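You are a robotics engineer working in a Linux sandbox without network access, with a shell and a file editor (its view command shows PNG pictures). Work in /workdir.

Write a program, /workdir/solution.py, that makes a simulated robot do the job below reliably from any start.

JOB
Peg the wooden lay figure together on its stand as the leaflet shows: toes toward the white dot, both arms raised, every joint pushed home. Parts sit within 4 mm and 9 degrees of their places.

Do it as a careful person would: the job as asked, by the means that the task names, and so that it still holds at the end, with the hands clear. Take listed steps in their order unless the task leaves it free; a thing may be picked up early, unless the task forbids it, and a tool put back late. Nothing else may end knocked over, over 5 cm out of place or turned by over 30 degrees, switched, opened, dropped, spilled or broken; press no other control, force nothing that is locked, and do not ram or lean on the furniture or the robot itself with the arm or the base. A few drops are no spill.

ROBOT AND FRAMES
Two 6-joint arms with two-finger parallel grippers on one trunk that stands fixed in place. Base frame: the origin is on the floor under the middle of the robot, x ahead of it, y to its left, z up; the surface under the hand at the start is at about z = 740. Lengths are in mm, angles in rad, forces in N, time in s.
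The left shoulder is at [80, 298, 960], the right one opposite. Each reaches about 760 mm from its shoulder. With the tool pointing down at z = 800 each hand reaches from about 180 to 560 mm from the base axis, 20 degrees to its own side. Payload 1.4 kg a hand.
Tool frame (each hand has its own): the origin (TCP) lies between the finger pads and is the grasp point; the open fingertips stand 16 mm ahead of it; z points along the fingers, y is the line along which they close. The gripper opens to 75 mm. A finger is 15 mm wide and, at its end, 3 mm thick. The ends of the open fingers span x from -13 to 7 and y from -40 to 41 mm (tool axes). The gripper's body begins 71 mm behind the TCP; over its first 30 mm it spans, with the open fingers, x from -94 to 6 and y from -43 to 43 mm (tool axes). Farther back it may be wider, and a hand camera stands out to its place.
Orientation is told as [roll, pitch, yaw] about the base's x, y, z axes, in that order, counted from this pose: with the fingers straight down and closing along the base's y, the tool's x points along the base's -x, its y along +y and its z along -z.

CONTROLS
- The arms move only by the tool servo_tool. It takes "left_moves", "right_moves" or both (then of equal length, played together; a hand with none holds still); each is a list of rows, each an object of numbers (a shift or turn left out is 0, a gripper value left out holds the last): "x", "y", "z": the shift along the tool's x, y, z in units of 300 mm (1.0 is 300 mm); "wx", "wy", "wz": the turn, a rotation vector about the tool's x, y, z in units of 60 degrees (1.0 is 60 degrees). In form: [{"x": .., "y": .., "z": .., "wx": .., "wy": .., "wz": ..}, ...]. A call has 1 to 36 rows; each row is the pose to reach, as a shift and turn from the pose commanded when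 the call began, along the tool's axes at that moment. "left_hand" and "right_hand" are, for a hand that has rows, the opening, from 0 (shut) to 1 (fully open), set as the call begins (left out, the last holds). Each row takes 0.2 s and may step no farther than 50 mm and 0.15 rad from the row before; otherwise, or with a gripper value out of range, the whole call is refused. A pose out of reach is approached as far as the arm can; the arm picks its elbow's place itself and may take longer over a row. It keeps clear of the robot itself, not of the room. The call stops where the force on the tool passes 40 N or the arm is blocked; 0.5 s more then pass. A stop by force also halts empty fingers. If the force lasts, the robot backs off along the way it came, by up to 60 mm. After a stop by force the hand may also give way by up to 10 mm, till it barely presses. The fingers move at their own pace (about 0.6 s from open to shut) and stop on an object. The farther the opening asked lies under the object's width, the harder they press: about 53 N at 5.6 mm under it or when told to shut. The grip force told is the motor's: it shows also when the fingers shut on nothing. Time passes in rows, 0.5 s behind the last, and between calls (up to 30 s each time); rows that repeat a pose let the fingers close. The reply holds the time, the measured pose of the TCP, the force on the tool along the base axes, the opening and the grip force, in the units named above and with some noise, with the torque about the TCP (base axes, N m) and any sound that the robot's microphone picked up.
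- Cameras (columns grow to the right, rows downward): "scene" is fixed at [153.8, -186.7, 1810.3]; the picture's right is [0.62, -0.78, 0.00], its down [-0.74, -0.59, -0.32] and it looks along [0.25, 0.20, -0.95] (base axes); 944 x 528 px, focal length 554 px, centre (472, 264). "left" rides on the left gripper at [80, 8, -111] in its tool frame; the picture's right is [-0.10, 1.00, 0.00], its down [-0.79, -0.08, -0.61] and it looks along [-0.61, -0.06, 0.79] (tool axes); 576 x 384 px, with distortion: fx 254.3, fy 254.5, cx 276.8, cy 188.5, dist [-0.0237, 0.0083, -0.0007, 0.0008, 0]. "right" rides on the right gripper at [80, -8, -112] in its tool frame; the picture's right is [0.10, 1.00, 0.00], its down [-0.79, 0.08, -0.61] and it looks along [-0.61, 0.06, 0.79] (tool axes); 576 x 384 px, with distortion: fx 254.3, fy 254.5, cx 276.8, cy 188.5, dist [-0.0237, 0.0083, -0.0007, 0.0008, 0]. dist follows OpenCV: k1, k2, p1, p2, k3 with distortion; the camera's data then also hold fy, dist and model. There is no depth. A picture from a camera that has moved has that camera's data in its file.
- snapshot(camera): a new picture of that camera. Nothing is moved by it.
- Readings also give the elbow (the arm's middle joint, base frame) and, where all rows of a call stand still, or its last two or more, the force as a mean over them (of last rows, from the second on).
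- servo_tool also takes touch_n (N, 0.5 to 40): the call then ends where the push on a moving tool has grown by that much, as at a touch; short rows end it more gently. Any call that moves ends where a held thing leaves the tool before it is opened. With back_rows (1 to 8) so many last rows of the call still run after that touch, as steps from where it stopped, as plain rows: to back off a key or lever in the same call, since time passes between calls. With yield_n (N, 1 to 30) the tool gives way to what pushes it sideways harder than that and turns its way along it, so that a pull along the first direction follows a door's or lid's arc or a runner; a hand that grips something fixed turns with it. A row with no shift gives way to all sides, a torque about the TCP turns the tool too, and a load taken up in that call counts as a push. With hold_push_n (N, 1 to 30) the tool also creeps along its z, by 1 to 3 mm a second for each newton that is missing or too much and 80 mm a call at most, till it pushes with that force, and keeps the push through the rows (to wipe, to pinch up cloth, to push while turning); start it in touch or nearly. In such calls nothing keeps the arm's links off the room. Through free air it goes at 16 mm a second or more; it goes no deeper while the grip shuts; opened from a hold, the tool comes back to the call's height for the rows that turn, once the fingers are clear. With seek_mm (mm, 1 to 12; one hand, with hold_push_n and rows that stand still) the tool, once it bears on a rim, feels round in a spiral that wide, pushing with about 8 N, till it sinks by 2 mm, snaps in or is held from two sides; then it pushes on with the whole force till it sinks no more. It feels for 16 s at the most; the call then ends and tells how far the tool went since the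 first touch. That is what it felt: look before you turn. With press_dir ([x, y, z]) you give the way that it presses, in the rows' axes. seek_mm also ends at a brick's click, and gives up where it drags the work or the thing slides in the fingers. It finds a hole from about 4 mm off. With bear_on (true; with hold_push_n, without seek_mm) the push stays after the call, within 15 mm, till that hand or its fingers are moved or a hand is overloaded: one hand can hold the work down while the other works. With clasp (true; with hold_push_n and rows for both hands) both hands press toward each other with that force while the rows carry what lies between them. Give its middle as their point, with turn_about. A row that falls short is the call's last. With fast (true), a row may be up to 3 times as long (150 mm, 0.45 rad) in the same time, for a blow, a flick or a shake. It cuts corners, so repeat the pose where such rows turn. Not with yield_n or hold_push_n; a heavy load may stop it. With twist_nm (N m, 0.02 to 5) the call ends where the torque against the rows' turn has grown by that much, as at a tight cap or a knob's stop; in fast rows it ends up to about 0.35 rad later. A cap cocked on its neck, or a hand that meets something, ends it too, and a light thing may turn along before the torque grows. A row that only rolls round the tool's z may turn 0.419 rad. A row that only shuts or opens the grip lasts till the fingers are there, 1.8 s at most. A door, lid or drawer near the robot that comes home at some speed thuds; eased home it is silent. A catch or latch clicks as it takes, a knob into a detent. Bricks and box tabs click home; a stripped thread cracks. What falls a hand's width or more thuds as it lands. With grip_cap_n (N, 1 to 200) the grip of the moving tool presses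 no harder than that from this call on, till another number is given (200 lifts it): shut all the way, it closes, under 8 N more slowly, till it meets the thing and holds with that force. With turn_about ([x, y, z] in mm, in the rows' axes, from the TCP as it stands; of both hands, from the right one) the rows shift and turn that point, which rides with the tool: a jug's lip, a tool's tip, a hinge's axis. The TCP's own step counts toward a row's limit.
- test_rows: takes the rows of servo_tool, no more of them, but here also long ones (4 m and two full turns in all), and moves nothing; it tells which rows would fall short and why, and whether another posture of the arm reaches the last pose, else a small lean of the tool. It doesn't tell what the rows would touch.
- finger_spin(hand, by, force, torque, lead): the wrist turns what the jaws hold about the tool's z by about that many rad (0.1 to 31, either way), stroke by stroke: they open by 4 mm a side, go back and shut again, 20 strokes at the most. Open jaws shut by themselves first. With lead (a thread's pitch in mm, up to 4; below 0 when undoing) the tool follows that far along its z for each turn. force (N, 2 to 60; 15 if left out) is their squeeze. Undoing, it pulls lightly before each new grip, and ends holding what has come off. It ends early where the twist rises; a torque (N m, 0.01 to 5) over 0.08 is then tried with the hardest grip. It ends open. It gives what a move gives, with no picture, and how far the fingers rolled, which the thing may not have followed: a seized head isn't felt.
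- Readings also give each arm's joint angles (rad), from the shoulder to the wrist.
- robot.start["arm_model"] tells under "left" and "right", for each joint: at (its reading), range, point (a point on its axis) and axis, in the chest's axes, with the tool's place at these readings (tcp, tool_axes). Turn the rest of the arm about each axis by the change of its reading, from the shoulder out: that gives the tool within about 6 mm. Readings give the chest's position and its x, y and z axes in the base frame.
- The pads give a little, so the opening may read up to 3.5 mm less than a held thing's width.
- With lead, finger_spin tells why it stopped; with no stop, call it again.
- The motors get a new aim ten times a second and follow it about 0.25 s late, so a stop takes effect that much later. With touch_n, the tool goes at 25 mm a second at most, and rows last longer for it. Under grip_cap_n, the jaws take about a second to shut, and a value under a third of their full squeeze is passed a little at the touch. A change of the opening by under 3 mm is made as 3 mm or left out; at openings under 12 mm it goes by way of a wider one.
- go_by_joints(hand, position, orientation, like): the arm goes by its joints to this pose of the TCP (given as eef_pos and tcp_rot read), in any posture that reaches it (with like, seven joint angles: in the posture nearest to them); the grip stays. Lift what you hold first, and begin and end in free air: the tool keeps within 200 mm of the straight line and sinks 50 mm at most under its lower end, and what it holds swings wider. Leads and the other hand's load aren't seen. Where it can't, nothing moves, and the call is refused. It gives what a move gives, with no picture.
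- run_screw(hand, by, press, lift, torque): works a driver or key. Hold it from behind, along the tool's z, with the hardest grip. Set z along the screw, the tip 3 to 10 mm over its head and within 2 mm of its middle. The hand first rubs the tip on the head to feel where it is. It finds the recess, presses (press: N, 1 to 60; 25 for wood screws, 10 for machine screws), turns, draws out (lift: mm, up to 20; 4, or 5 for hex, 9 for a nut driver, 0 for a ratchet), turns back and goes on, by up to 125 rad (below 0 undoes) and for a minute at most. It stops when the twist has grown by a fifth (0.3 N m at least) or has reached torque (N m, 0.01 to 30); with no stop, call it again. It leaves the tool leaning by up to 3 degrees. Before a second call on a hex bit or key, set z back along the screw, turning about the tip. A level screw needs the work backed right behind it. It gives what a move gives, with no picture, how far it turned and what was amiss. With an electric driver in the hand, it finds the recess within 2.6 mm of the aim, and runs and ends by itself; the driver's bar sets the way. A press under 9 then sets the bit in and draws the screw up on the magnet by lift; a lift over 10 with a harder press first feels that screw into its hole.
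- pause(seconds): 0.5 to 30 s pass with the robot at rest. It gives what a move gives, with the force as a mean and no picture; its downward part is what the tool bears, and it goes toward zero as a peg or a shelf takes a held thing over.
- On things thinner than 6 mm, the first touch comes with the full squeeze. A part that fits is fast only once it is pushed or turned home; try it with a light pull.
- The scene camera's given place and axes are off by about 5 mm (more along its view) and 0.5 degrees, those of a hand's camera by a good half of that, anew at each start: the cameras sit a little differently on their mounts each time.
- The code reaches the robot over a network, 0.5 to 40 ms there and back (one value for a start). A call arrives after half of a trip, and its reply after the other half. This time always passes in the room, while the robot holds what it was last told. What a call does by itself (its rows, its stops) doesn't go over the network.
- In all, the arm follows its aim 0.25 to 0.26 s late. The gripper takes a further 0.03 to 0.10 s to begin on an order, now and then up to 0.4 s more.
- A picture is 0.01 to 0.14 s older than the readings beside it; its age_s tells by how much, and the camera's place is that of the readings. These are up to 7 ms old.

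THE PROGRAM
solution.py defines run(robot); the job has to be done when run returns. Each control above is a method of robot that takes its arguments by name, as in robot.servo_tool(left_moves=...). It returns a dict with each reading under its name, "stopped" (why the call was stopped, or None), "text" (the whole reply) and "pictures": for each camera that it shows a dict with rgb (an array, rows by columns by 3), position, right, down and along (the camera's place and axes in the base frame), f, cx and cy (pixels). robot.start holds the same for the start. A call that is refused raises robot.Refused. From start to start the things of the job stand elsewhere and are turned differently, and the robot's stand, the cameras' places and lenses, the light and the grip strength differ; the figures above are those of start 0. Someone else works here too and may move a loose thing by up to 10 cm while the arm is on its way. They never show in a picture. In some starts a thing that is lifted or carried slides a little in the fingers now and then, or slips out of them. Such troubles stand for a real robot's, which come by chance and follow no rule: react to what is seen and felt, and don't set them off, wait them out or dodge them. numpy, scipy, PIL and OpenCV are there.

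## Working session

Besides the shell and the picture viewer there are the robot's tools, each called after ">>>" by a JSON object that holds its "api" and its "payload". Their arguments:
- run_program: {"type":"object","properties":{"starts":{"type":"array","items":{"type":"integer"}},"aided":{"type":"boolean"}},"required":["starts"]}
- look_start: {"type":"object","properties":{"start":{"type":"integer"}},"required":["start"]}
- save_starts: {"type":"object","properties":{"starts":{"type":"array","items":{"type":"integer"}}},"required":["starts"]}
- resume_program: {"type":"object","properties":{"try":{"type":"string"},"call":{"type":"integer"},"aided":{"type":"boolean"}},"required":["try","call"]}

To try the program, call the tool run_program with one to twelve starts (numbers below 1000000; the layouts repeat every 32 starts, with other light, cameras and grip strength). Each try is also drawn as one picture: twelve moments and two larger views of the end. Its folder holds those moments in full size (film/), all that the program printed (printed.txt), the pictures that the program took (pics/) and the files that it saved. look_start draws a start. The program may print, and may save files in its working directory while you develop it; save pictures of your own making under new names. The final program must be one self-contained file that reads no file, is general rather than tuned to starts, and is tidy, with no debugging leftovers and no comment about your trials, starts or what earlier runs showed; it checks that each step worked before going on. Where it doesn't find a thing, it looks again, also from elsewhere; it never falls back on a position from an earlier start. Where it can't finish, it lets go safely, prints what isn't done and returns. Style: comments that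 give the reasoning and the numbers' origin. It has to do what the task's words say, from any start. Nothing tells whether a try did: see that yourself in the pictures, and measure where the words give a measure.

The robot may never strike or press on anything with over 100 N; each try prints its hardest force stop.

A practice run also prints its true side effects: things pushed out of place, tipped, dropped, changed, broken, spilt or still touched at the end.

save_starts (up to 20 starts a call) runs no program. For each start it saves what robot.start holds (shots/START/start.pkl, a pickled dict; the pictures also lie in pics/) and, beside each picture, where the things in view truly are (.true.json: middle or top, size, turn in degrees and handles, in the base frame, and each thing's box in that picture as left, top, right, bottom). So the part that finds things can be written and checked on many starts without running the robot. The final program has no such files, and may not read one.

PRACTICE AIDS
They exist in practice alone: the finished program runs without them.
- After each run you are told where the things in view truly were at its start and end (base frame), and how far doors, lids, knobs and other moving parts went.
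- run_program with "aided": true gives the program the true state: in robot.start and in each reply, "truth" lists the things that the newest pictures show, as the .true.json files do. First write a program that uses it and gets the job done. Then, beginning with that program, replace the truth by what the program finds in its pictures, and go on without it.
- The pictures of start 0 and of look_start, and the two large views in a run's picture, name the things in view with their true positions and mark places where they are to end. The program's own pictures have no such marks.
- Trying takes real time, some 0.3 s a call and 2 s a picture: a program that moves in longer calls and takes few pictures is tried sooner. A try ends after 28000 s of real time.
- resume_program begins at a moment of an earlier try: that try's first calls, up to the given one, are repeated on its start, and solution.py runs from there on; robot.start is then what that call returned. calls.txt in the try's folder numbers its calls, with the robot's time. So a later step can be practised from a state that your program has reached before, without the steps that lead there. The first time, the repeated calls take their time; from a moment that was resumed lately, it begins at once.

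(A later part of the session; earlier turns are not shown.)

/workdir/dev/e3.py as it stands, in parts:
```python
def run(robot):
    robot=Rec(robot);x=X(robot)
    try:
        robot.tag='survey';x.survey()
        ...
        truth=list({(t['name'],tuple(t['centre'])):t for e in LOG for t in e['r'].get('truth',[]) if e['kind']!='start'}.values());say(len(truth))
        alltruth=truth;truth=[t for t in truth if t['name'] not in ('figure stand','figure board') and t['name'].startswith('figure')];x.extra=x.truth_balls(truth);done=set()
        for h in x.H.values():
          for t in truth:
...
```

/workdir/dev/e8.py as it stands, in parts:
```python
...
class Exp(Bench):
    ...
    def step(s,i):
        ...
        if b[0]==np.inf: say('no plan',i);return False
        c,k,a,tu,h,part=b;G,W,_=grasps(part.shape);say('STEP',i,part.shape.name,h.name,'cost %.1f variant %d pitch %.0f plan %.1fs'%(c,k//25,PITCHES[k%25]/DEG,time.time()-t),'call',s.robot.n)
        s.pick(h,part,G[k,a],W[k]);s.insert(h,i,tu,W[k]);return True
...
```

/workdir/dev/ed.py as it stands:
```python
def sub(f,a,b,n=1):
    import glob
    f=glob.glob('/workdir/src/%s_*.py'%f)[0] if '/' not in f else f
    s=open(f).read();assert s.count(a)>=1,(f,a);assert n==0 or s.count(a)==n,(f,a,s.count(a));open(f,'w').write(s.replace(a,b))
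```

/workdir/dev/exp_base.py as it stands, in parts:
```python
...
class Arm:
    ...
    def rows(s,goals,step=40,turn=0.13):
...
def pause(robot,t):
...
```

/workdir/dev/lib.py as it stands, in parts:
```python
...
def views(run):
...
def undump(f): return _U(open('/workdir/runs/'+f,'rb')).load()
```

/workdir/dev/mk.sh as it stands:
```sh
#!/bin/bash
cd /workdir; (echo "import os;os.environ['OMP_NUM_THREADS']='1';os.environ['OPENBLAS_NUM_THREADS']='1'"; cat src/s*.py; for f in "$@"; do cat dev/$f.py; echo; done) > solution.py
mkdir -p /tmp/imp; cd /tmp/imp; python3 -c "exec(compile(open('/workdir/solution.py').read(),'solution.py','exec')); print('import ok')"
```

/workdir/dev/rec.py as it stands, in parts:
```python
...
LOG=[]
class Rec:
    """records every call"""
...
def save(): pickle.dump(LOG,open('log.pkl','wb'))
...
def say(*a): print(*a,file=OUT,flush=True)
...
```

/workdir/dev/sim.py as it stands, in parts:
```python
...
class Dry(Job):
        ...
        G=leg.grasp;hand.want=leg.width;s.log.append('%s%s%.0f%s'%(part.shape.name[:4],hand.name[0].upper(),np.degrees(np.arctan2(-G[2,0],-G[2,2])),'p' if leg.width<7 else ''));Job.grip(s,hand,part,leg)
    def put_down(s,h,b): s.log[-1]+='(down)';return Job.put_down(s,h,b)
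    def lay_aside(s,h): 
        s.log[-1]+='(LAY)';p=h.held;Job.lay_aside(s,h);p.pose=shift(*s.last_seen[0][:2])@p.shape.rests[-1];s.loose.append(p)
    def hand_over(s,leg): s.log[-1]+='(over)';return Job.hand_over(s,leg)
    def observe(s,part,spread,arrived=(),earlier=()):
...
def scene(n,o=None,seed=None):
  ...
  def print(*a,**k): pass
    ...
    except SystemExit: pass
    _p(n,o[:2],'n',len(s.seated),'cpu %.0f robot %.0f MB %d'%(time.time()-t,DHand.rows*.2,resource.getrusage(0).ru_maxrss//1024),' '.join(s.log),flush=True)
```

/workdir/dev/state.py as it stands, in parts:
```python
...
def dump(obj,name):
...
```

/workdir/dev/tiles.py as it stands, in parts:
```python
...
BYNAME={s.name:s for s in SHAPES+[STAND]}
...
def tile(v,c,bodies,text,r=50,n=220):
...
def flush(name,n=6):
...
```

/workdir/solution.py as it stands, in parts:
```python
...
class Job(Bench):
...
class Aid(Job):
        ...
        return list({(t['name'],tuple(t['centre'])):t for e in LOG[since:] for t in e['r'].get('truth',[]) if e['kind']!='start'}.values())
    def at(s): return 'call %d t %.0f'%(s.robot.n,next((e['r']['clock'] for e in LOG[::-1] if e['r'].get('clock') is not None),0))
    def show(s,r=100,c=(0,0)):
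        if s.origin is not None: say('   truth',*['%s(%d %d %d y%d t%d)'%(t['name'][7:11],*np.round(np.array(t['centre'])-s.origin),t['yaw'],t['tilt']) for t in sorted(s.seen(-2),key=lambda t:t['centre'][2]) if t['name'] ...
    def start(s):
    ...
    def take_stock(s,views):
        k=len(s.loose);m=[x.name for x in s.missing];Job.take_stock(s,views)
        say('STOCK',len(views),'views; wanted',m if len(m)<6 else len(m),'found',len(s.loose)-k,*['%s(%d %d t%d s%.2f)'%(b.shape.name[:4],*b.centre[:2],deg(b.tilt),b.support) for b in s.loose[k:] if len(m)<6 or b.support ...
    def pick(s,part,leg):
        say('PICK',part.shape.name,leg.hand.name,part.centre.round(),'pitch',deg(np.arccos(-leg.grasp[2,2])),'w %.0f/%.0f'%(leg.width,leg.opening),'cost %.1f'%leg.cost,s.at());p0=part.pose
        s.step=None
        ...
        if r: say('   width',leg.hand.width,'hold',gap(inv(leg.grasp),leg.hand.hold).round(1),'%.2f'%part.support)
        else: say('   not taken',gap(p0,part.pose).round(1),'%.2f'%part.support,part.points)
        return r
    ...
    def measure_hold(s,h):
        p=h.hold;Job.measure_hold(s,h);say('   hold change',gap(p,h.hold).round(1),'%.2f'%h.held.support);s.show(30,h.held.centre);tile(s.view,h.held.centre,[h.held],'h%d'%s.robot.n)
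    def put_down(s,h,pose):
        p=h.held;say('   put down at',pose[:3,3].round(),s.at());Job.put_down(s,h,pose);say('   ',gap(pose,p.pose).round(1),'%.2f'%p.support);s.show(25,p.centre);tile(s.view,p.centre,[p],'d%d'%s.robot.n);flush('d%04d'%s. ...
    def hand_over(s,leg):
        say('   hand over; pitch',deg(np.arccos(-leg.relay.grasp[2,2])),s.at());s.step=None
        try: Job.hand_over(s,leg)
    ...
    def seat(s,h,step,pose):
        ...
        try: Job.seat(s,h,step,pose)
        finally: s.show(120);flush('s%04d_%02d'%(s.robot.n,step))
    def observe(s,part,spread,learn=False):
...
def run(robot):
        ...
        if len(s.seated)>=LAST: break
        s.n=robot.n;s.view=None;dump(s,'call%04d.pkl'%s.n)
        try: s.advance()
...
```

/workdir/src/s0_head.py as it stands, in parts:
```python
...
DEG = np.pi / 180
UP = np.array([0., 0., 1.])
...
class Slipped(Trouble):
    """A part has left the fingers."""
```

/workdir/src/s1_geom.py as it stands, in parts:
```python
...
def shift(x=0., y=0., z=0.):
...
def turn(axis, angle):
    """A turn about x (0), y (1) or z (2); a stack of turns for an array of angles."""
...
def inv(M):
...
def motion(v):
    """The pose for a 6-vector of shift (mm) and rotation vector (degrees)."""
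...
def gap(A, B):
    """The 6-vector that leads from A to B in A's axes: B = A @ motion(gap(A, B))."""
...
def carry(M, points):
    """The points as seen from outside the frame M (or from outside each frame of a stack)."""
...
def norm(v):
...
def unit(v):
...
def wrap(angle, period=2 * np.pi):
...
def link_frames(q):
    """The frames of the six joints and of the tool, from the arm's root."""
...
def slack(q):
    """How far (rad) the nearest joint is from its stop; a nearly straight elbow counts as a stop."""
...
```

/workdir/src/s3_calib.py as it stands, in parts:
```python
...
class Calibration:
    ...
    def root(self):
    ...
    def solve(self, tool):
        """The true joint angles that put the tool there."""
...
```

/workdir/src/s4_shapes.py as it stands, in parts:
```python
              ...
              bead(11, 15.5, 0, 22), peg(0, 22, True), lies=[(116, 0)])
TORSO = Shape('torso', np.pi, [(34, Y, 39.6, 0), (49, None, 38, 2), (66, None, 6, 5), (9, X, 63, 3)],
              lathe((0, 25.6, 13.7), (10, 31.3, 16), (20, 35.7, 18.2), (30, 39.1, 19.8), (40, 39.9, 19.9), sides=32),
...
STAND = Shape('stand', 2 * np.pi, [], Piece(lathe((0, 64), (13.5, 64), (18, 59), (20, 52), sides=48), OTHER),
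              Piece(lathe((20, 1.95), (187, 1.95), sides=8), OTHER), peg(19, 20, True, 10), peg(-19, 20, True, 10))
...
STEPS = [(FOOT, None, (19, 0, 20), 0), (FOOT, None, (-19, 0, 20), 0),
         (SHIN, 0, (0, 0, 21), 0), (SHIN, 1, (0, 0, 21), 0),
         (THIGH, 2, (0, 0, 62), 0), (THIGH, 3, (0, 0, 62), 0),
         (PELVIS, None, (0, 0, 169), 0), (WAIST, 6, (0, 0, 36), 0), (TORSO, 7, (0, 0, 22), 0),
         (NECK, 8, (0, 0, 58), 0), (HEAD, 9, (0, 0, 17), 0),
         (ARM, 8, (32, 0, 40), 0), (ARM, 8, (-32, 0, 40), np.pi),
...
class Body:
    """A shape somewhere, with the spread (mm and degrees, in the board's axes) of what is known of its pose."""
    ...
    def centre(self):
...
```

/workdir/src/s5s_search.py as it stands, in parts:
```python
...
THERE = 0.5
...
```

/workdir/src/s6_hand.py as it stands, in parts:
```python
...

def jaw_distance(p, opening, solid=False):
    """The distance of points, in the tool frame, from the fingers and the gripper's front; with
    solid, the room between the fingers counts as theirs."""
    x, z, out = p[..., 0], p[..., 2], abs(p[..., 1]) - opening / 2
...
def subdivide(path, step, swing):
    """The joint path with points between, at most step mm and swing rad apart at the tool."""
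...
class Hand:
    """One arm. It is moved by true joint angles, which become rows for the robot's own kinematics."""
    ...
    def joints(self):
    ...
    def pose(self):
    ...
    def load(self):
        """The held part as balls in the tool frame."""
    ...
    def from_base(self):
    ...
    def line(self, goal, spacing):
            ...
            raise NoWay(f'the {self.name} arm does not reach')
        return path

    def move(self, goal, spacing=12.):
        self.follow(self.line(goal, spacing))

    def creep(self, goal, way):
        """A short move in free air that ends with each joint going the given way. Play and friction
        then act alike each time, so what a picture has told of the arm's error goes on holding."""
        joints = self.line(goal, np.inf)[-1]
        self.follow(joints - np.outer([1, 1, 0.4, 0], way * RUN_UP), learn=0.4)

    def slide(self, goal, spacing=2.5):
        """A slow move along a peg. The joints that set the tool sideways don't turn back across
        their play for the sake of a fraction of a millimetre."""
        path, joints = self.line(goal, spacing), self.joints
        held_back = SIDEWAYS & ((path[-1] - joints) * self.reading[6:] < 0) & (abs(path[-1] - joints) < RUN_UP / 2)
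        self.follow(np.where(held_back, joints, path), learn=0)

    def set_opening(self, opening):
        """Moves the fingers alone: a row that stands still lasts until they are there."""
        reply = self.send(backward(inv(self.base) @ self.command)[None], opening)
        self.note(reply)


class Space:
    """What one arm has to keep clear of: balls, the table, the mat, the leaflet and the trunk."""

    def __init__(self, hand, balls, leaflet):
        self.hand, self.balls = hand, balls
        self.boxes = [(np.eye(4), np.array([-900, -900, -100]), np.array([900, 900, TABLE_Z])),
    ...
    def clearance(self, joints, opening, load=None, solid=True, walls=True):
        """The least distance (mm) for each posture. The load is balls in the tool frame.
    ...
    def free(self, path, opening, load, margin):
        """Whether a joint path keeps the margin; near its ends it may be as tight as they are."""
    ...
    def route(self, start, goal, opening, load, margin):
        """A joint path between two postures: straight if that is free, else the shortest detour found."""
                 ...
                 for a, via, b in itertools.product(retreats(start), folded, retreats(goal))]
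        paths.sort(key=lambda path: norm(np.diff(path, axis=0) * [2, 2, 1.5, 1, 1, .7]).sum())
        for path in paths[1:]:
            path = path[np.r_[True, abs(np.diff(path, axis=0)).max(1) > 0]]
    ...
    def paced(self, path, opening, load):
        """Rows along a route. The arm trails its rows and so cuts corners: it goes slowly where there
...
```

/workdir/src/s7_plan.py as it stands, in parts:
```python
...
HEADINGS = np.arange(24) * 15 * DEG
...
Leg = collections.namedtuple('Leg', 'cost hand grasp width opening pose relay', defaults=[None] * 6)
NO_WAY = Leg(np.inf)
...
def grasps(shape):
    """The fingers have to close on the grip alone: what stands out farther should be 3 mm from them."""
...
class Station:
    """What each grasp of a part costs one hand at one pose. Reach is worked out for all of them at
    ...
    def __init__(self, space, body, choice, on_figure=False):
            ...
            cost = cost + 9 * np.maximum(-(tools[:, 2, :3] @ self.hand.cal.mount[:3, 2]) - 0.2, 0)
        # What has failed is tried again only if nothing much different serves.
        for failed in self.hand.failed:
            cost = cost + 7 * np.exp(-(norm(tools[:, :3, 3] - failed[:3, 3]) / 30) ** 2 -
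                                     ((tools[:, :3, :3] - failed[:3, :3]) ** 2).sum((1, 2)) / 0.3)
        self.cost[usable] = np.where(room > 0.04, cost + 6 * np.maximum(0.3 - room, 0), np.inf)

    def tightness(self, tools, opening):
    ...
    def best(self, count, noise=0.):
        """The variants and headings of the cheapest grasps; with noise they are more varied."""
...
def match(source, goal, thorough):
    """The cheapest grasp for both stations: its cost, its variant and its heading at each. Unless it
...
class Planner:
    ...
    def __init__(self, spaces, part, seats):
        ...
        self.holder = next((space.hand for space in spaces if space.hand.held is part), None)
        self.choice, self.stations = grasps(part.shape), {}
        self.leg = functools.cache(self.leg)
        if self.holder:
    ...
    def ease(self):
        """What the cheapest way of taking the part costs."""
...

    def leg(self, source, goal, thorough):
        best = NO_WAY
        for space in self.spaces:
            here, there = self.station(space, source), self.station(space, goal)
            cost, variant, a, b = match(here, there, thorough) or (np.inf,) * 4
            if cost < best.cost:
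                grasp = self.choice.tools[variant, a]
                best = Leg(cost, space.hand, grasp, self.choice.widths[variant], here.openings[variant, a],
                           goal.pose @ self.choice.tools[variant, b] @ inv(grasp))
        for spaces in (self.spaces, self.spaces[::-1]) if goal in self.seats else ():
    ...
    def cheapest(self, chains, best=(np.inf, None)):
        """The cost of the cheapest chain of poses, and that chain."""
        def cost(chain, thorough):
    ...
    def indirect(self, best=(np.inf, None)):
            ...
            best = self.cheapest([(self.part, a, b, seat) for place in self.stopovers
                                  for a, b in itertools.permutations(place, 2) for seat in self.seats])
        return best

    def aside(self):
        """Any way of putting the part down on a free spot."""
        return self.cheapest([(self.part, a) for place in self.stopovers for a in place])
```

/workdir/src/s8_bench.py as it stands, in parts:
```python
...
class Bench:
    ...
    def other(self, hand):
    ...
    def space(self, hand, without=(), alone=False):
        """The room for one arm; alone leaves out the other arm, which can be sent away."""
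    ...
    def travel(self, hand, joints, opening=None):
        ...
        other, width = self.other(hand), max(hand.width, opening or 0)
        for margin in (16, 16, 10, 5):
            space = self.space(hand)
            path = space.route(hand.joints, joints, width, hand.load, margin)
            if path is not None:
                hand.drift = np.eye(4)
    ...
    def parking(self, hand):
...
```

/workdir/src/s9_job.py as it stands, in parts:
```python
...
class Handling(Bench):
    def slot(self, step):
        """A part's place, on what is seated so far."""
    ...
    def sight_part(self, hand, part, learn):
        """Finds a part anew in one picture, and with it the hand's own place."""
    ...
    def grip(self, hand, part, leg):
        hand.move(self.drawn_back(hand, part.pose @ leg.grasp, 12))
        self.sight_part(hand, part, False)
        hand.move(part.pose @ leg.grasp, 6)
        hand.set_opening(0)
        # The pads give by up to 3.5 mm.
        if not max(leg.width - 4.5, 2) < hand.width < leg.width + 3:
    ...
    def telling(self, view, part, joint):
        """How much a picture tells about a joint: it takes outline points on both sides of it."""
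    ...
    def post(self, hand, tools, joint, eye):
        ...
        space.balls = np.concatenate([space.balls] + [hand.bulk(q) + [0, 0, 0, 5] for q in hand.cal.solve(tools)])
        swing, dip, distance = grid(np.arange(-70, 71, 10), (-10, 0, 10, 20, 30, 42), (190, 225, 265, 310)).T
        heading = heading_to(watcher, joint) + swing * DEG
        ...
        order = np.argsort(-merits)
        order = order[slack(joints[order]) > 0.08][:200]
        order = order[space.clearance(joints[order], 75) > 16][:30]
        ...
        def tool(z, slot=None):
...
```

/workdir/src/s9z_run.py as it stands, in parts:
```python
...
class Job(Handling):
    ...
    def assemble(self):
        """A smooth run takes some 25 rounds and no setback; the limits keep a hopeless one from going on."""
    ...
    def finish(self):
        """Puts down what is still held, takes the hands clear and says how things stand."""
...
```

```bash
cd /workdir; cat > dev/t11.py <<'E'
import sys
exec(open('/workdir/dev/sim.py').read().split("if __name__")[0])
class Stop(Exception): pass
def upto(n):
    s,o=scene(n)
    def rec(t): raise Stop(t)
    s.recover=rec;s.snap=None
    adv=s.advance
    def advance(): s.keep=list(s.loose);adv()
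    s.advance=advance
    try: s.assemble()
    except Stop as e: print(n,' '.join(s.log),e);import traceback;s.tb=e.args[0].__traceback__
    return s
def frames(tb):
    d={}
    while tb: d[tb.tb_frame.f_code.co_name]=tb.tb_frame.f_locals;tb=tb.tb_next
    return d
def desc(T): return 'at %s z %s y %s'%(T[:3,3].round(),T[:3,2].round(2),T[:3,1].round(2))
E
cat > /tmp/a.py <<'E'
exec(open('/workdir/dev/t11.py').read())
s=upto(8);F=frames(s.tb);print(list(F));t=F['travel'];h=t['hand'];sp=s.space(h)
print(h.name,h.held and h.held.shape.name,'start',desc(h.pose),sp.clearance(h.joints[None],t['width'],h.load),'goal',desc(h.cal.tool(t['joints'])),sp.clearance(t['joints'][None],t['width'],h.load),np.degrees(h.joints).round(),np.degrees(t['joints']).round())
print([(p.shape.name,p.centre.round()) for p in s.loose if norm(p.centre-h.cal.tool(t['joints'])[:3,3])<130])
for n in (7,13):
    s=upto(n);F=frames(s.tb);t=F['post'];h=t['hand'];print(h.name,desc(t['tools'][1]),np.degrees(h.cal.solve(t['tools'][1])).round(),t['joint'])
    J=t['joints'];ok=slack(J)>.08;c=t['space'].clearance(J[ok],75);print(ok.sum(),np.sort(c)[::-1][:10],(c>16).sum())
E
cat > /tmp/b.py <<'E'
exec(open('/workdir/dev/t11.py').read())
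for n in (2,1):
    s=upto(n);F=frames(s.tb);s.loose=s.keep
    for P in F['choose']['planners']:
        p=P.part;print(p.shape.name,p.centre.round(),desc(p.pose),'ease',P.ease(),'root',s.hands[0].cal.root[:3,3])
        print([(q.shape.name,q.centre.round()) for q in s.loose if 0<norm(q.centre-p.centre)<130])
        for sp in P.spaces:
            for b in [p]+P.seats:
                st=Station(sp,b,P.choice,b is not p);print(sp.hand.name,'seat' if b is not p else 'part',np.isfinite(st.cost).sum(),end=' ');k,a=st.best(3);print(np.isfinite(st.cost).sum(),[(round(st.cost[i,j],1),round(st.widths[i]),desc(b.pose@st.grasps[i,j])) for i,j in zip(k,a)][:1])
        print('aside',P.aside()[0])
E
python3 /tmp/a.py > /tmp/a.txt 2>&1 & python3 /tmp/b.py > /tmp/b.txt 2>&1; wait; cat /tmp/a.txt /tmp/b.txt | sed 's/np.float64//g;s/array//g'
```

```text
Setback: the right arm finds no free way.
8 footL60p the right arm finds no free way
['assemble', 'advance', 'pick', 'travel']
right None start at [-172.  -60.   61.] z [ 0.89  0.25 -0.39] y [-0.27  0.96 -0.  ] [15.46] goal at [ -15. -340.   84.] z [ 0.11  0.86 -0.5 ] y [-0.99  0.12 -0.  ] [45.23] [ 55.  34. 133. -49.  36.  18.] [-10.  57.  64.  64. -60. -96.]
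[('foot', ([  -9., -317.,   16.]))]
Setback: the left camera finds no place to watch from.
7 footR53p footR60p the left camera finds no place to watch from
right at [-8. 24. 57.] z [ 0.75 -0.43 -0.5 ] y [0.5  0.87 0.  ] [48. 56. 74. 31. 58. 67.] [-0. 19. 30.]
321 [ 4.86  2.9   1.82  0.24 -1.92 -2.83 -3.25 -3.34 -3.46 -5.45] 0
Setback: the left camera finds no place to watch from.
13 footR60p footL53p shinL60 shinR53 thigR53 thigL45 pelvL45 waisR53 torsL45 neckL53 headL53 armR53(2nd) armL38(over) armR83p the left camera finds no place to watch from
right at [-11.  88. 296.] z [ 0.96 -0.26 -0.13] y [0.26 0.97 0.  ] [58. 47. 57. 10. 71. 23.] [ -0.  32. 280.]
195 [ 15.49   7.33   3.96  -8.98 -10.86 -13.67 -15.11 -18.06 -21.46 -22.67] 0
Setback: no grasp gets the torso to its place.
2 footL53p footL0(down) footR60p shinL60 shinR60 thigR60 thigL53 pelvL45 waisL45 no grasp gets the torso to its place
torso [150. 330.   8.] at [116. 336.   8.] z [ 0.99 -0.17  0.02] y [ 0.05  0.17 -0.98] ease inf root [-500.  220.  209.]
[]
left part 0 0 []
left seat 154 119 [((1.7), 38, 'at [ -4.   8. 276.] z [ 0.5  -0.87  0.  ] y [0.87 0.5  0.  ]')]
right part 0 0 []
right seat 124 105 [((0.4), 40, 'at [ -0.  -9. 261.] z [0. 1. 0.] y [-1.  0.  0.]')]
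aside inf
Setback: no grasp gets the hand to its place.
1 footL53p footL45(down) footR60p shinL60 shinR60 thigL60 thigR60 pelvL45 waisL53 torsL60 neckL53 headL60 armL60p armL23(over) armR83 foreL53 foreR60 handL53 no grasp gets the hand to its place
hand [ -62. -264.   18.] at [ -62. -264.   -0.] z [-0.  0.  1.] y [-0.58 -0.81  0.  ] ease 0.6355040525147386 root [-550.  220.  209.]
[]
left part 5 5 [((1.7), 13, 'at [ -68. -260.   28.] z [ 0.64 -0.47 -0.61] y [ 0.58  0.81 -0.  ]')]
left seat 207 202 [((0.0), 22, 'at [ -4. -85. 340.] z [ 0.99 -0.   -0.13] y [0. 1. 0.]')]
right part 294 293 [((0.6), 21, 'at [ -65. -268.   25.] z [ 0.15  0.21 -0.97] y [-0.81  0.58 -0.  ]')]
right seat 213 213 [((0.0), 22, 'at [ -3. -85. 338.] z [0.97 0.   0.26] y [0. 1. 0.]')]
aside 1.2040129154621426
```

```bash
cd /workdir; cat > /tmp/a.py <<'E'
exec(open('/workdir/dev/t11.py').read())
s=upto(8);F=frames(s.tb);t=F['travel'];h=t['hand'];sp=s.space(h);o=s.other(h)
print('other',np.degrees(o.joints).round(),desc(o.pose),s.space(o).clearance(o.joints[None],o.width))
q=h.joints
P=subdivide([q,t['joints']],30,.2);print(sp.clearance(P,75).round());print(s.space(h,alone=True).clearance(P,75).round())
P=subdivide([o.joints,s.parking(o)],30,.2);print(s.space(o).clearance(P,o.width).round());print(s.space(o,alone=True).clearance(P,o.width).round())
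for j in range(6):
    print(j,sp.clearance(q+np.outer(np.arange(-4,5)*.1,np.eye(6)[j]),75).round())
t0=time.time();sp.clearance(q+np.random.normal(0,.3,(2000,6)),75);print(time.time()-t0)
t0=time.time();[sp.clearance(q+np.random.normal(0,.3,(10,6)),75) for _ in range(50)];print(time.time()-t0)
E
python3 /tmp/a.py
```

```text
Setback: the right arm finds no free way.
8 footL60p the right arm finds no free way
other [-42.  68.  38.  69. -60. -84.] at [-26. -45. 104.] z [ 0.61  0.61 -0.5 ] y [-0.71  0.71  0.  ] [4.52]
[ 15.  -4. -28. -44. -48. -83. -74. -72. -56. -25. -17.   2.   8.   5.  17.  45.]
[ 19.  15.  -1.  -3. -25. -23. -33. -35. -21. -19. -17.   2.   8.   5.  17.  45.]
[  5.  -9.  -3.   2.   6.  24.  27.  41.  62.  86. 100. 100. 100. 100. 100. 100. 100. 100. 100. 100. 100. 100. 100.]
[ 23.   8.  -3.   2.   6.  28.  52.  79. 100. 100. 100. 100. 100. 100. 100. 100. 100. 100. 100. 100. 100. 100. 100.]
0 [-28. -38. -52. -27.  15.  11.  -2. -24. -52.]
1 [-61. -34. -14.  -3.  15. -11. -40. -65. -59.]
2 [-85. -63. -36.  -8.  15.   5. -17. -19. -35.]
3 [ -9.   2.  11.  15.  15.  14.  11.  -5. -17.]
4 [  8.   8.  14.  19.  15.   2. -12. -22. -25.]
5 [ 4.  8. 11. 13. 15. 18. 20. 20. 20.]
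0.3109135627746582
0.08732390403747559
```

```bash
cd /workdir; python3 - <<'E'
exec(open('dev/ed.py').read())
sub('s4',"(9, X, 63, 3)]","(10, X, 67.5, 4)]")
sub('s6',"""        paths.sort(key=lambda path: norm(np.diff(path, axis=0) * [2, 2, 1.5, 1, 1, .7]).sum())
""","""        paths.sort(key=lambda path: norm(np.diff(path, axis=0) * SWEEP).sum())
""")
sub('s6',"""                return path
        return None

""","""                return path
        return None

    def wander(self, start, goal, opening, load, margin):
        \"\"\"For a way out of a pocket: grows a tree of free postures from each end until the two meet.\"\"\"
        random = np.random.default_rng(0)
        trees = [[(self.clearance(q[None], opening, load)[0], [q])] for q in (start, goal)]
        for k in range(160):
            ends = [np.array([path[-1] for _, path in tree]) for tree in trees]
            tree, nodes = trees[k % 2], ends[k % 2]
            aims = np.r_[random.uniform(*EASY_POSTURES, (10, 6)), random.choice(ends[1 - k % 2], 5),
                         random.choice(nodes, 15) + random.normal(0, .3, (15, 6))]
            near = cdist(aims * SWEEP, nodes * SWEEP).argmin(1)
            steps = 0.3 * unit((aims - nodes[near]) * SWEEP) / SWEEP
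            ways = nodes[near, None] + steps[:, None] * np.linspace(0, 1, 9)[1:, None]
            rooms = self.clearance(ways.reshape(-1, 6), opening, load).reshape(len(ways), -1)
            for (room, path), q, along in zip([tree[i] for i in near], ways[:, -1], rooms):
                if along.min() > min(margin, room - 0.5) and slack(q) > 0.03 and norm(link_frames(q)[5][:2, 3]) > 130:
                    tree.append((along[-1], path + [q]))
            i, j = np.unravel_index(cdist(*[q * SWEEP for q in ends]).argmin(), [len(q) for q in ends])
            if self.free([ends[0][i], ends[1][j]], opening, load, margin):
                rest, path = trees[0][i][1][1:] + trees[1][j][1][::-1], [start]
                while rest:
                    n = next((n for n in range(len(rest))[:0:-1] if self.free([path[-1], rest[n]], opening, load, margin)), 0)
                    path, rest = path + [rest[n]], rest[n + 1:]
                return np.array(path)
        return None

""")
sub('s6',"""

def jaw_distance(""","""# Roughly how much room each joint sweeps as it turns, and the range of postures that detours go through.
SWEEP = np.array([2, 2, 1.5, 1, 1, .7])
EASY_POSTURES = np.array([(-1.2, -.5, .7, -1., -1.3, -1.9), (1.2, 1.3, 2.3, 1.4, 1.3, 1.9)])


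def jaw_distance(""")
sub('s8',"""        for margin in (16, 16, 10, 5):
            space = self.space(hand)
            path = space.route(hand.joints, joints, width, hand.load, margin)
""","""        for method, margin in ((Space.route, 16), (Space.route, 16), (Space.route, 10), (Space.wander, 9), (Space.route, 5)):
            space = self.space(hand)
            path = method(space, hand.joints, joints, width, hand.load, margin)
""")
sub('s7',"""        # What has failed is tried again only if nothing much different serves.
        for failed in self.hand.failed:
            cost = cost + 7 * np.exp(-(norm(tools[:, :3, 3] - failed[:3, 3]) / 30) ** 2 -
                                     ((tools[:, :3, :3] - failed[:3, :3]) ** 2).sum((1, 2)) / 0.3)
        self.cost[usable] = np.where(room > 0.04, cost + 6 * np.maximum(0.3 - room, 0), np.inf)
""","""            # The wrist should keep to its own side of the way by which the other camera comes to watch.
            seat, side = body.pose[:3, 3], self.hand.side
            way = unit((carry(self.hand.from_base, (60, -300 * side, 0)) - seat)[:2])
            cost = cost + 0.1 * np.maximum(70 - side * (carry(tools, [(0, 0, -170)])[:, 0] - seat)[:, :2] @ [way[1], -way[0]], 0)
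        # What has failed is tried again only if nothing much different serves, and three times at most.
        failures = sum(np.exp(-(norm(tools[:, :3, 3] - failed[:3, 3]) / 30) ** 2 -
                              ((tools[:, :3, :3] - failed[:3, :3]) ** 2).sum((1, 2)) / 0.3) for failed in self.hand.failed)
        self.cost[usable] = np.where((room > 0.04) & (failures < 2.5), cost + 6 * np.maximum(0.3 - room, 0) + 7 * failures, np.inf)
""")
sub('s7',"""        self.choice, self.stations = grasps(part.shape), {}
""","""        self.choice, self.stations, self.falls = grasps(part.shape), {}, {}
""")
sub('s7',"""        best = NO_WAY
        for space in self.spaces:
            here""","""        if self.falls.get(source) is goal:
            return Leg(0)
        best = NO_WAY
        for space in self.spaces:
            here""")
sub('s7',"""                                  for a, b in itertools.permutations(place, 2) for seat in self.seats])
        return best
""","""                                  for a, b in itertools.permutations(place, 2) for seat in self.seats])
        if best[0] == np.inf:
            # A far seat takes level fingers, which the mat leaves no room for unless the part lies. So it
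            # is let go 20 degrees short of that, and sinks onto its side.
            shape = self.part.shape
            for place, yaw, rest in itertools.product(self.stopovers, HEADINGS[::2], shape.rests[1:]):
                spot, short = shift(*place[0].centre[:2]) @ turn(2, yaw), turn(1, -20 * DEG) @ rest
                self.falls[Body(shape, spot @ shift(z=-carry(short, shape.corners)[:, 2].min()) @ short)] = Body(shape, spot @ rest)
            best = self.cheapest([(self.part, a, b, seat) for a, b in self.falls.items() for seat in self.seats])
        return best
""")
sub('s9',"(-10, 0, 10, 20, 30, 42), (190, 225, 265, 310)).T","(-10, 0, 10, 20, 30, 42, 54), (190, 225, 265, 310, 360)).T")
sub('s9',"slack(joints[order]) > 0.08][:200]","slack(joints[order]) > 0.08]")
sub('s9',"""        self.sight_part(hand, part, False)
        if part.support > THERE:
            self.loose.append(part)
""","""        self.sight_part(hand, part, False)
        if part.support > THERE and any(abs(rest[2, :3] - pose[2, :3]).max() < 0.01 for rest in part.shape.rests):
            self.loose.append(part)
""")
sub('dev/sim.py',"    def put_down(s,h,b): s.log[-1]+='(down)';return Job.put_down(s,h,b)","""    def put_down(s,h,b):
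        s.log[-1]+='(down)';p=h.held;Job.put_down(s,h,b)
        if p not in s.loose: 
            s.log[-1]+='(tip)';c=p.centre;a=unit(np.cross(UP,b[:3,2]));p.pose=motion(np.r_[0,0,0,a*20])@b;p.pose=shift(*(c-p.centre)[:2],-carry(p.pose,p.shape.corners)[:,2].min())@p.pose;s.loose.append(p)""")
E
(python3 dev/sim.py 2 8 10 12 14 4 > /tmp/a.txt 2>&1 &  python3 dev/sim.py 1 7 13 5 3 15 > /tmp/b.txt 2>&1; wait); cat /tmp/a.txt /tmp/b.txt
```

```text
2 [560.  80.] n 12 cpu 48 robot 383 MB 391 footL53p footL0(down) footR60p shinL60 shinR60 thigR60 thigL53 pelvL45 waisL53p torsL139(over) torsR83 neckL45 headL53 armL53p 
   !!no grasp gets the arm to its place

8 [560.  80.] n 17 cpu 41 robot 573 MB 467 footL0(down) footL60p footR0(down) footR60p shinR60 shinL53 thigR60 thigL60 pelvL30 waisL53 torsL45 neckL53 headL53 armL53p armL53p foreL45 foreL60 handL53 handL60
10 [ 560. -120.] n 17 cpu 38 robot 568 MB 476 footR60p footL15(down) footL60p shinR60 shinL60 thigR53 thigL53 pelvR-7(down) pelvR53 waisR53 torsL68 neckR53p headR53 armR53p armL53p foreR53 foreR60 handR53 handR53
12 [510.  80.] n 17 cpu 44 robot 565 MB 505 footL53p(2nd) footR0(down) footR60p shinR60 shinL53 thigL53 thigR53 pelvL53 waisR53 torsL53 neckL45 headL45 armL53(2nd) armR60p foreL53 foreL53 handL53 handL53
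14 [560. -20.] n 17 cpu 47 robot 540 MB 505 footL60p(2nd) footR60p shinL60 shinR60 thigR45 thigL135(down) thigL83 pelvR53 waisR53 torsL68 neckR53 headR53 armR53p armL53p foreR53 foreL53 handR53 handL45(down) handL53
4 [460.  80.] n 17 cpu 53 robot 572 MB 507 footL53p footR53p shinR53 shinL53 thigR45 thigL53 pelvL53 waisR53 torsL45 neckL45 headR53 armR53(2nd) armL45(2nd) foreL45 foreL53 handL45 handL112(down) handL98
1 [610.  80.] n 17 cpu 115 robot 541 MB 495 footL53p footL45(down) footR60p shinL60 shinR60 thigL60 thigR60 pelvL45 waisL53 torsL60 neckL53 headL60 armL60p armL23(over) armR83 foreL53 foreR60 handL53 handR53(down)(tip) handR98
7 [500. -20.] n 17 cpu 56 robot 592 MB 496 footR53p footR0(down) footL60p shinL53 shinR53 thigL45 thigR60 pelvL53 waisR53 torsL60 neckL53 headR53 armR53(2nd) armL0(down) armL53(2nd) foreL53 foreR53 handL53 handL-7(down) handR53
13 [510.  20.] n 17 cpu 76 robot 583 MB 496 footR60p footL53p shinL53 shinR53 thigR53 thigL45 pelvL45 waisR53 torsL45 neckL53 headL53 armR53(2nd) armL38(down) armL53(2nd) foreL45 foreR53 handL53 handL45(down) handR53
5 [410. -70.] n 17 cpu 66 robot 604 MB 555 footR53p footL53p shinR60 shinL53 thigL53 thigR53 pelvR-7(down) pelvR45 waisR53 torsL98p neckL45 headR45 armR53(2nd) armR38 foreR45 foreL45 handL45 handR0(down) handR45
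3 [560.  80.] n 17 cpu 32 robot 499 MB 611 footL53p footR60p shinL60 shinR53 thigL45 thigR60 pelvL53p waisL45 torsL60 neckL53 headL53 armR53p armL53p foreL45 foreR60 handL53 handR60
15 [510.  80.] n 17 cpu 62 robot 572 MB 614 footR60p footL53p shinL60 shinR60 thigL45 thigR60 pelvR53 waisL53 torsL53 neckL45 headL53 armR53(2nd) armL38p(down) armL53(2nd) foreL53 foreR60 handL53 handL45
```

```bash
cd /workdir; python3 - <<'E'
exec(open('dev/ed.py').read())
sub('s7',"""        self.choice, self.stations, self.falls = grasps(part.shape), {}, {}
        self.leg = functools.cache(self.leg)
""","""        self.choice, self.stations, self.legs, self.falls = grasps(part.shape), {}, {}, {}
""")
sub('s7',"""    def leg(self, source, goal, thorough):
        if self.falls.get(source) is goal:
            return Leg(0)
        best = NO_WAY
""","""    def leg(self, source, goal, thorough):
        key = source, goal, thorough
        if key not in self.legs:
            self.legs[key] = Leg(0) if self.falls.get(source) is goal else self.best_leg(*key)
        return self.legs[key]

    def best_leg(self, source, goal, thorough):
        best = NO_WAY
""")
E
cat > dev/aid.py <<'E'
import traceback,resource
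def deg(x): return round(float(x)/DEG)
_follow=Hand.follow
def follow(s,rows,*a,**k):
    _follow(s,rows,*a,**k);s.track=(s.cal.tool(s.joints)[:3,3]-s.cal.tool(rows[-1])[:3,3])
Hand.follow=follow
def nm(t): return t['name'][7:]
class Aid(Job):
    origin=None;step=None
    def seen(s,since=0):
        return list({(t['name'],tuple(t['centre'])):t for e in LOG[since:] for t in e['r'].get('truth',[]) if e['kind']!='start'}.values())
    def at(s): return 'call %d t %.0f'%(s.robot.n,next((e['r']['clock'] for e in LOG[::-1] if e['r'].get('clock') is not None),0))
    def show(s,r=100,c=(0,0),since=-2,only=None):
        if s.origin is not None: say('   truth',*['%s(%d %d %d y%d t%d)'%(nm(t)[:4],*np.round(np.array(t['centre'])-s.origin),t['yaw'],t['tilt']) for t in sorted(s.seen(since),key=lambda t:t['centre'][2]) if nm(t) in BYNAME and norm((np.array(t['centre'])-s.origin)[:2]-c[:2])<r and (only is None or nm(t) in only)])
    def get_bearings(s):
        if RESUME: return
        Job.get_bearings(s);T=s.seen();b=[t for t in T if t['name']=='figure stand']
        if T: s.origin=np.array([*b[0]['centre'][:2],751.]) if b else np.r_[np.median([min((np.array(t['centre'])-b.centre for t in T if nm(t)==b.shape.name),key=lambda d:norm(d[:2]+s.hands[0].from_base[:2,3])) for b in s.loose if any(nm(t)==b.shape.name for t in T)],0)[:2].round(),751]
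        say('origin',s.origin,len(s.loose),'stand',gap(turn(2,-np.pi/2),s.stand.pose),'%.2f'%s.stand.support,s.at())
    def take_stock(s,views):
        old=list(s.loose);m=[x.name for x in s.missing];n0=len(LOG);Job.take_stock(s,views);new=[b for b in s.loose if b not in old]
        say('STOCK',len(views),'views; wanted',m if len(m)<6 else len(m),'lost',[b.shape.name for b in old if b not in s.loose],'found',len(new),*['%s(%d %d t%d s%.2f)'%(b.shape.name[:4],*b.centre[:2],deg(b.tilt),b.support) for b in new if len(m)<6 or b.support<.8 or b.tilt>.1],s.at())
        if len(m)<6: s.show(2000,since=n0-3,only=m)
    def pick(s,part,leg):
        G=leg.grasp;say('PICK',part.shape.name,leg.hand.name,part.centre.round(),'pitch',deg(np.arctan2(-G[2,0],-G[2,2])),'w %.0f/%.0f'%(leg.width,leg.opening),'cost %.1f'%leg.cost,s.at());p0=part.pose
        s.step=None
        try: r=Job.pick(s,part,leg)
        finally: flush('p%04d'%s.robot.n)
        if r: say('   width',leg.hand.width,'hold',gap(inv(leg.grasp),leg.hand.hold).round(1),'%.2f'%part.support)
        else: say('   not taken',gap(p0,part.pose).round(1),'%.2f'%part.support,part.points)
        if r and DROP and DROP(s,part): s.doom=leg.hand
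        return r
    def sight_part(s,hand,part,learn):
        p0=part.pose;Job.sight_part(s,hand,part,learn);say('   sight',gap(p0,part.pose).round(1),'drift',gap(np.eye(4),hand.drift).round(1),'%.2f'%part.support,part.points);tile(s.view,part.centre,[part],'g%d'%s.robot.n)
        if not learn: s.show(25,part.centre)
    def look(s,*a,**k):
        s.view=Job.look(s,*a,**k);return s.view
    def measure_hold(s,h):
        p=h.hold;Job.measure_hold(s,h);say('   hold change',gap(p,h.hold).round(1),'%.2f'%h.held.support);s.show(30,h.held.centre);tile(s.view,h.held.centre,[h.held],'h%d'%s.robot.n)
    def put_down(s,h,pose):
        say('   put down at',pose[:3,3].round(),s.at())
        try: Job.put_down(s,h,pose)
        finally: flush('d%04d'%s.robot.n)
    def lay_aside(s,h): say('LAY');Job.lay_aside(s,h)
    def hand_over(s,leg):
        say('   hand over; pitch',deg(np.arccos(-leg.relay.grasp[2,2])),s.at());s.step=None
        try: Job.hand_over(s,leg)
        finally: flush('o%04d'%s.robot.n)
        h=leg.relay.hand;say('   width',h.width,leg.relay.width,'hold',gap(inv(leg.relay.grasp),h.hold).round(1),'%.2f'%h.held.support)
    def seat(s,h,step,pose):
        s.step=step;s.twist=turn(2,gap(s.slot(step),pose)[5]*DEG);say('   SEAT',step,s.at())
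        try: Job.seat(s,h,step,pose)
        finally: s.show(120);flush('s%04d_%02d'%(s.robot.n,step));s.step=None
    def observe(s,part,spread,arrived=(),earlier=()):
        if s.step is None:
            p0=part.pose;views=Job.observe(s,part,spread,arrived,earlier);say('     o',gap(p0,part.pose).round(1),'%.2f'%part.support)
            for v in views.values(): tile(v,part.centre,[part],'%d'%s.robot.n)
            return views
        par=s.seated.get(STEPS[s.step][1],s.stand);p0=par.pose;views=Job.observe(s,part,spread,arrived,earlier);h=[x for x in s.hands if x.held is part];sl=s.slot(s.step)
        T=[np.array(t['centre'])-s.origin-part.centre for t in s.seen(-2) if nm(t)==part.shape.name] if s.origin is not None else []
        say('     e',gap(sl,part.pose@inv(s.twist) if h else part.pose).round(1),'%.2f'%part.support,'par',gap(p0,par.pose).round(1),'%.2f'%par.support,*(('F',h[0].force.round(),'tell',[round(s.telling(v,part,sl[:3,3]+12*UP)) for v in (views[h[0]],views[s.other(h[0])])]) if h else ()),'2nd' if earlier else '','true-est',(min(T,key=norm)@sl[:3,:3]).round() if T else '')
        for v in views.values(): tile(v,sl[:3,3]+[0,0,10],[part]+[b for b in s.figure if b is not part],'%d'%s.robot.n)
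        return views
    def review(s):
        old=dict(s.seated);Job.review(s)
        say('AUDIT',s.at(),'unseated',[k for k in old if k not in s.seated],'loose',len(s.loose),*['%d:%s s%.2f'%(k,gap(s.slot(k),b.pose).round(1),b.support) for k,b in sorted(old.items()) if b.support<.65 or norm(gap(s.slot(k),b.pose)[:3])>1.5 or norm(gap(s.slot(k),b.pose)[3:])>4]);s.show(120,since=-4)
    def recover(s,t):
        say('TROUBLE',t,s.at(),*[h.pose[:3,3].round() for h in s.hands]);Job.recover(s,t)
    def advance(s):
        if len(s.seated)>=LAST: raise Done
        s.n=s.robot.n;s.view=None;dump(s,'call%04d.pkl'%s.n);Job.advance(s)
    doom=None
    def travel(s,hand,joints,opening=None):
        if s.doom is hand and hand.held:
            s.doom=None;q=hand.joints;f=RNG.uniform(.1,1);P=subdivide(s.space(hand).route(q,joints,hand.width,hand.load,10),10,.05);hand.follow(s.space(hand).paced(P[[0,int(f*(len(P)-1))]],hand.width,hand.load));say('FORCED DROP',hand.pose[:3,3].round());hand.set_opening(hand.width+8);s.robot.pause(seconds=1);hand.set_opening(0);raise Slipped('forced')
        return Job.travel(s,hand,joints,opening)
    def verdict(s):
        if s.origin is None: return
        n0=len(LOG)
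        for c in ('scene','left','right'): s.robot.snapshot(camera=c)
        T={(nm(t),tuple(t['centre'])):t for e in LOG[-16:] for t in e['r'].get('truth',[]) if nm(t) in BYNAME}.values();J=copy.copy(s);J.seated={};J.stand=Body(STAND,turn(2,-np.pi/2));bad=[];worst=np.zeros(2)
        for k,st in enumerate(STEPS):
            c=Body(st[0],J.slot(k)).centre;t=min((t for t in T if nm(t)==st[0].name),key=lambda t:norm(np.array(t['centre'])-s.origin-c),default=None)
            if t is None: bad.append('%d unseen'%k);continue
            d=np.array(t['centre'])-s.origin-c;yaw=wrap(t['yaw']*DEG-np.arctan2(J.slot(k)[1,0],J.slot(k)[0,0]),st[0].period)/DEG if st[0].period else 0
            worst=np.maximum(worst,[norm(d),max(abs(yaw),t['tilt'])])
            if norm(d)>3 or abs(yaw)>4 or t['tilt']>3: bad.append('%s%d %s y%.0f t%d'%(st[0].name,k,d.round(),yaw,t['tilt']))
        say('END verdict',worst.round(1),bad)
class Done(Exception): pass
RESUME=None;LAST=99;DROP=None;RNG=np.random.default_rng()
def run(robot):
    robot=Rec(robot)
    if RESUME: s=undump(RESUME,robot);robot.n=s.n;robot.last=robot.start
    else: s=Aid(robot)
    try:
        try: s.assemble()
        except Trouble as e: say('TROUBLE giving up',e)
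        if len(s.seated)==17: s.verdict()
        s.finish()
    except Done: pass
    except Exception:
        say(traceback.format_exc());print('crash')
    say('END',len(s.seated),s.at(),'cpu %.0f'%time.process_time(),'MB',resource.getrusage(0).ru_maxrss//1024);save()
E
cat > dev/sum.py <<'E'
import sys,re,glob
# one line per pick/seat; with -q only what is unusual
quiet='-q' in sys.argv
for run in [r for a in sys.argv[1:] if a!='-q' for r in sorted(glob.glob('/workdir/runs/%s'%(a if '_' in a else a+'_*')))]:
    print('==',run.split('/')[-1]);line='';tries=0
    def out():
        global line,tries
        if line and (not quiet or tries>1 or 'not taken' in line or 'hand over' in line): print(line)
        line='';tries=0
    for l in open(run+'/out.txt'):
        l=re.sub(r'\s+',' ',l).replace('[ ','[').replace(' ]',']').replace('. ',' ').replace('.]',']').strip()
        if l.startswith('PICK'):
            out();m=re.match(r'PICK (\w+).* (left|right) .*pitch (-?\d+) w (\d+).*call (\d+)',l);line='%s %s%s p%s w%s'%(m[5],m[1][:5],m[2][0].upper(),m[3],m[4])
        elif l.startswith('width'): line+=' '+l.replace('width ','=').replace('hold ','')
        elif l.startswith('SEAT'): line+=' S%s:'%l.split()[1];first=True
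        elif l.startswith('e '):
            v=[float(x) for x in re.match(r'e \[(.*?)\]',l)[1].split()]
            if first: first=False;tries=1;continue
            line+=(' 2nd' if '2nd' in l else '')+(' %.1f,%.1f,%.0f'%tuple(v[:3]) if 'F' in l else ' | %.1f,%.1f,%.1f'%tuple(v[:3]));tries+=.15
            tries=tries if line.count(',')>12 else 1
        elif l.startswith(('put down','hand over','not taken')): line+=' '+l[:(9 if l[0]!='n' else 60)]
        elif l.startswith(('TROUBLE','END','STOCK','Trace','AUDIT','LAY','FORCED')) or 'Error' in l:
            tries+=2*l.startswith('TROUBLE');out();print(l[:260])
    out()
E
bash dev/mk.sh rec state tiles aid cfg
cat > /tmp/b.py <<'E'
exec(open('/workdir/dev/t11.py').read())
for n in (2,):
    s=upto(n);F=frames(s.tb);s.loose=s.keep
    for P in F['choose']['planners']:
        p=P.part;print(p.shape.name,p.centre.round(),desc(p.pose),'ease',P.ease(),'root',s.hands[0].cal.root[:3,3])
        print([(q.shape.name,q.centre.round()) for q in s.loose if 0<norm(q.centre-p.centre)<130])
        for sp in P.spaces:
            for b in [p]+P.seats:
                st=Station(sp,b,P.choice,b is not p);print(sp.hand.name,'seat' if b is not p else 'part',np.isfinite(st.cost).sum(),end=' ');k,a=st.best(3);print(np.isfinite(st.cost).sum(),[(round(st.cost[i,j],1),round(st.widths[i]),desc(b.pose@st.grasps[i,j])) for i,j in zip(k,a)][:1])
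        print('aside',P.aside()[0])
E
python3 /tmp/b.py | sed 's/np.float64//g;s/array//g'
```

```text
import ok
Setback: no grasp gets the arm to its place.
2 footL53p footL0(down) footR60p shinL60 shinR60 thigR60 thigL53 pelvL45 waisL53p torsL139(over) torsR83 neckL45 headL53 armL53p no grasp gets the arm to its place
arm [138. 122.  -4.] at [152.  97.   4.] z [ 0.34  0.5  -0.79] y [0.61 0.52 0.59] ease inf root [-500.  220.  209.]
[]
left part 12 0 []
left seat 100 55 [((3.2), 6, 'at [ -9. -83. 292.] z [ 0.97 -0.26  0.  ] y [0.26 0.97 0.  ]')]
right part 0 0 []
right seat 116 112 [((1.0), 21, 'at [  0. -89. 274.] z [ 0.    0.99 -0.13] y [-1.  0.  0.]')]
aside inf
```

```bash
cd /workdir; cat dev/det.py; python3 - <<'E'
exec(open('dev/det.py').read())
import json
for c in ['scene','left','right']:
    for t in json.load(open('/workdir/shots/2/pics/000_%s.true.json'%c))['things']:
        if t['name']=='figure arm': print(c,t)
E
```

```text
exec(open('/workdir/dev/lib.py').read())
exec(open('/workdir/dev/tiles.py').read())
STANDS={0:(508,80),1:(610,80),2:(560,80),4:(460,80),5:(410,-70),6:(410,80),9:(460,30),10:(560,-120),14:(560,-20)}
def survey(n):
    s,V,T=undump('016_start%d/survey.pkl'%n)
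    for v in V:
        v.hand.cal.place(v)
        if v.evidence: apply_evidence(v,v.evidence)
        cover(v,[])
    o=np.array([*STANDS[n],751.])
    o[0]-=2;b=[t for t in T if t['name']=='figure board']
    if b: o[:2]=b[0]['centre'][0]+60,b[0]['centre'][1]
    T=[(t['name'][7:],np.array(t['centre'])-o,t['yaw'],t['tilt']) for t in T if t['name'][7:] in BYNAME and t['name'][7:]!='stand']
    return s,V,T
scene {'name': 'figure arm', 'centre': [695.0, 200.0, 755.0], 'size': [74.0, 22.0, 29.0], 'yaw': 135.0, 'tilt': 0, 'foot_top_z': [740.0, 769.0], 'box': [537, 184, 573, 207]}
scene {'name': 'figure arm', 'centre': [496.0, -103.0, 766.0], 'size': [74.0, 22.0, 29.0], 'yaw': 10.0, 'tilt': 0, 'foot_top_z': [751.0, 780.0], 'box': [487, 346, 529, 374]}
left {'name': 'figure arm', 'centre': [695.0, 200.0, 755.0], 'size': [74.0, 22.0, 29.0], 'yaw': 135.0, 'tilt': 0, 'foot_top_z': [740.0, 769.0], 'box': [282, 243, 308, 265]}
left {'name': 'figure arm', 'centre': [496.0, -103.0, 766.0], 'size': [74.0, 22.0, 29.0], 'yaw': 10.0, 'tilt': 0, 'foot_top_z': [751.0, 780.0], 'box': [93, 185, 128, 222]}
right {'name': 'figure arm', 'centre': [695.0, 200.0, 755.0], 'size': [74.0, 22.0, 29.0], 'yaw': 135.0, 'tilt': 0, 'foot_top_z': [740.0, 769.0], 'box': [506, 264, 547, 281]}
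right {'name': 'figure arm', 'centre': [496.0, -103.0, 766.0], 'size': [74.0, 22.0, 29.0], 'yaw': 10.0, 'tilt': 0, 'foot_top_z': [751.0, 780.0], 'box': [435, 191, 459, 228]}
```

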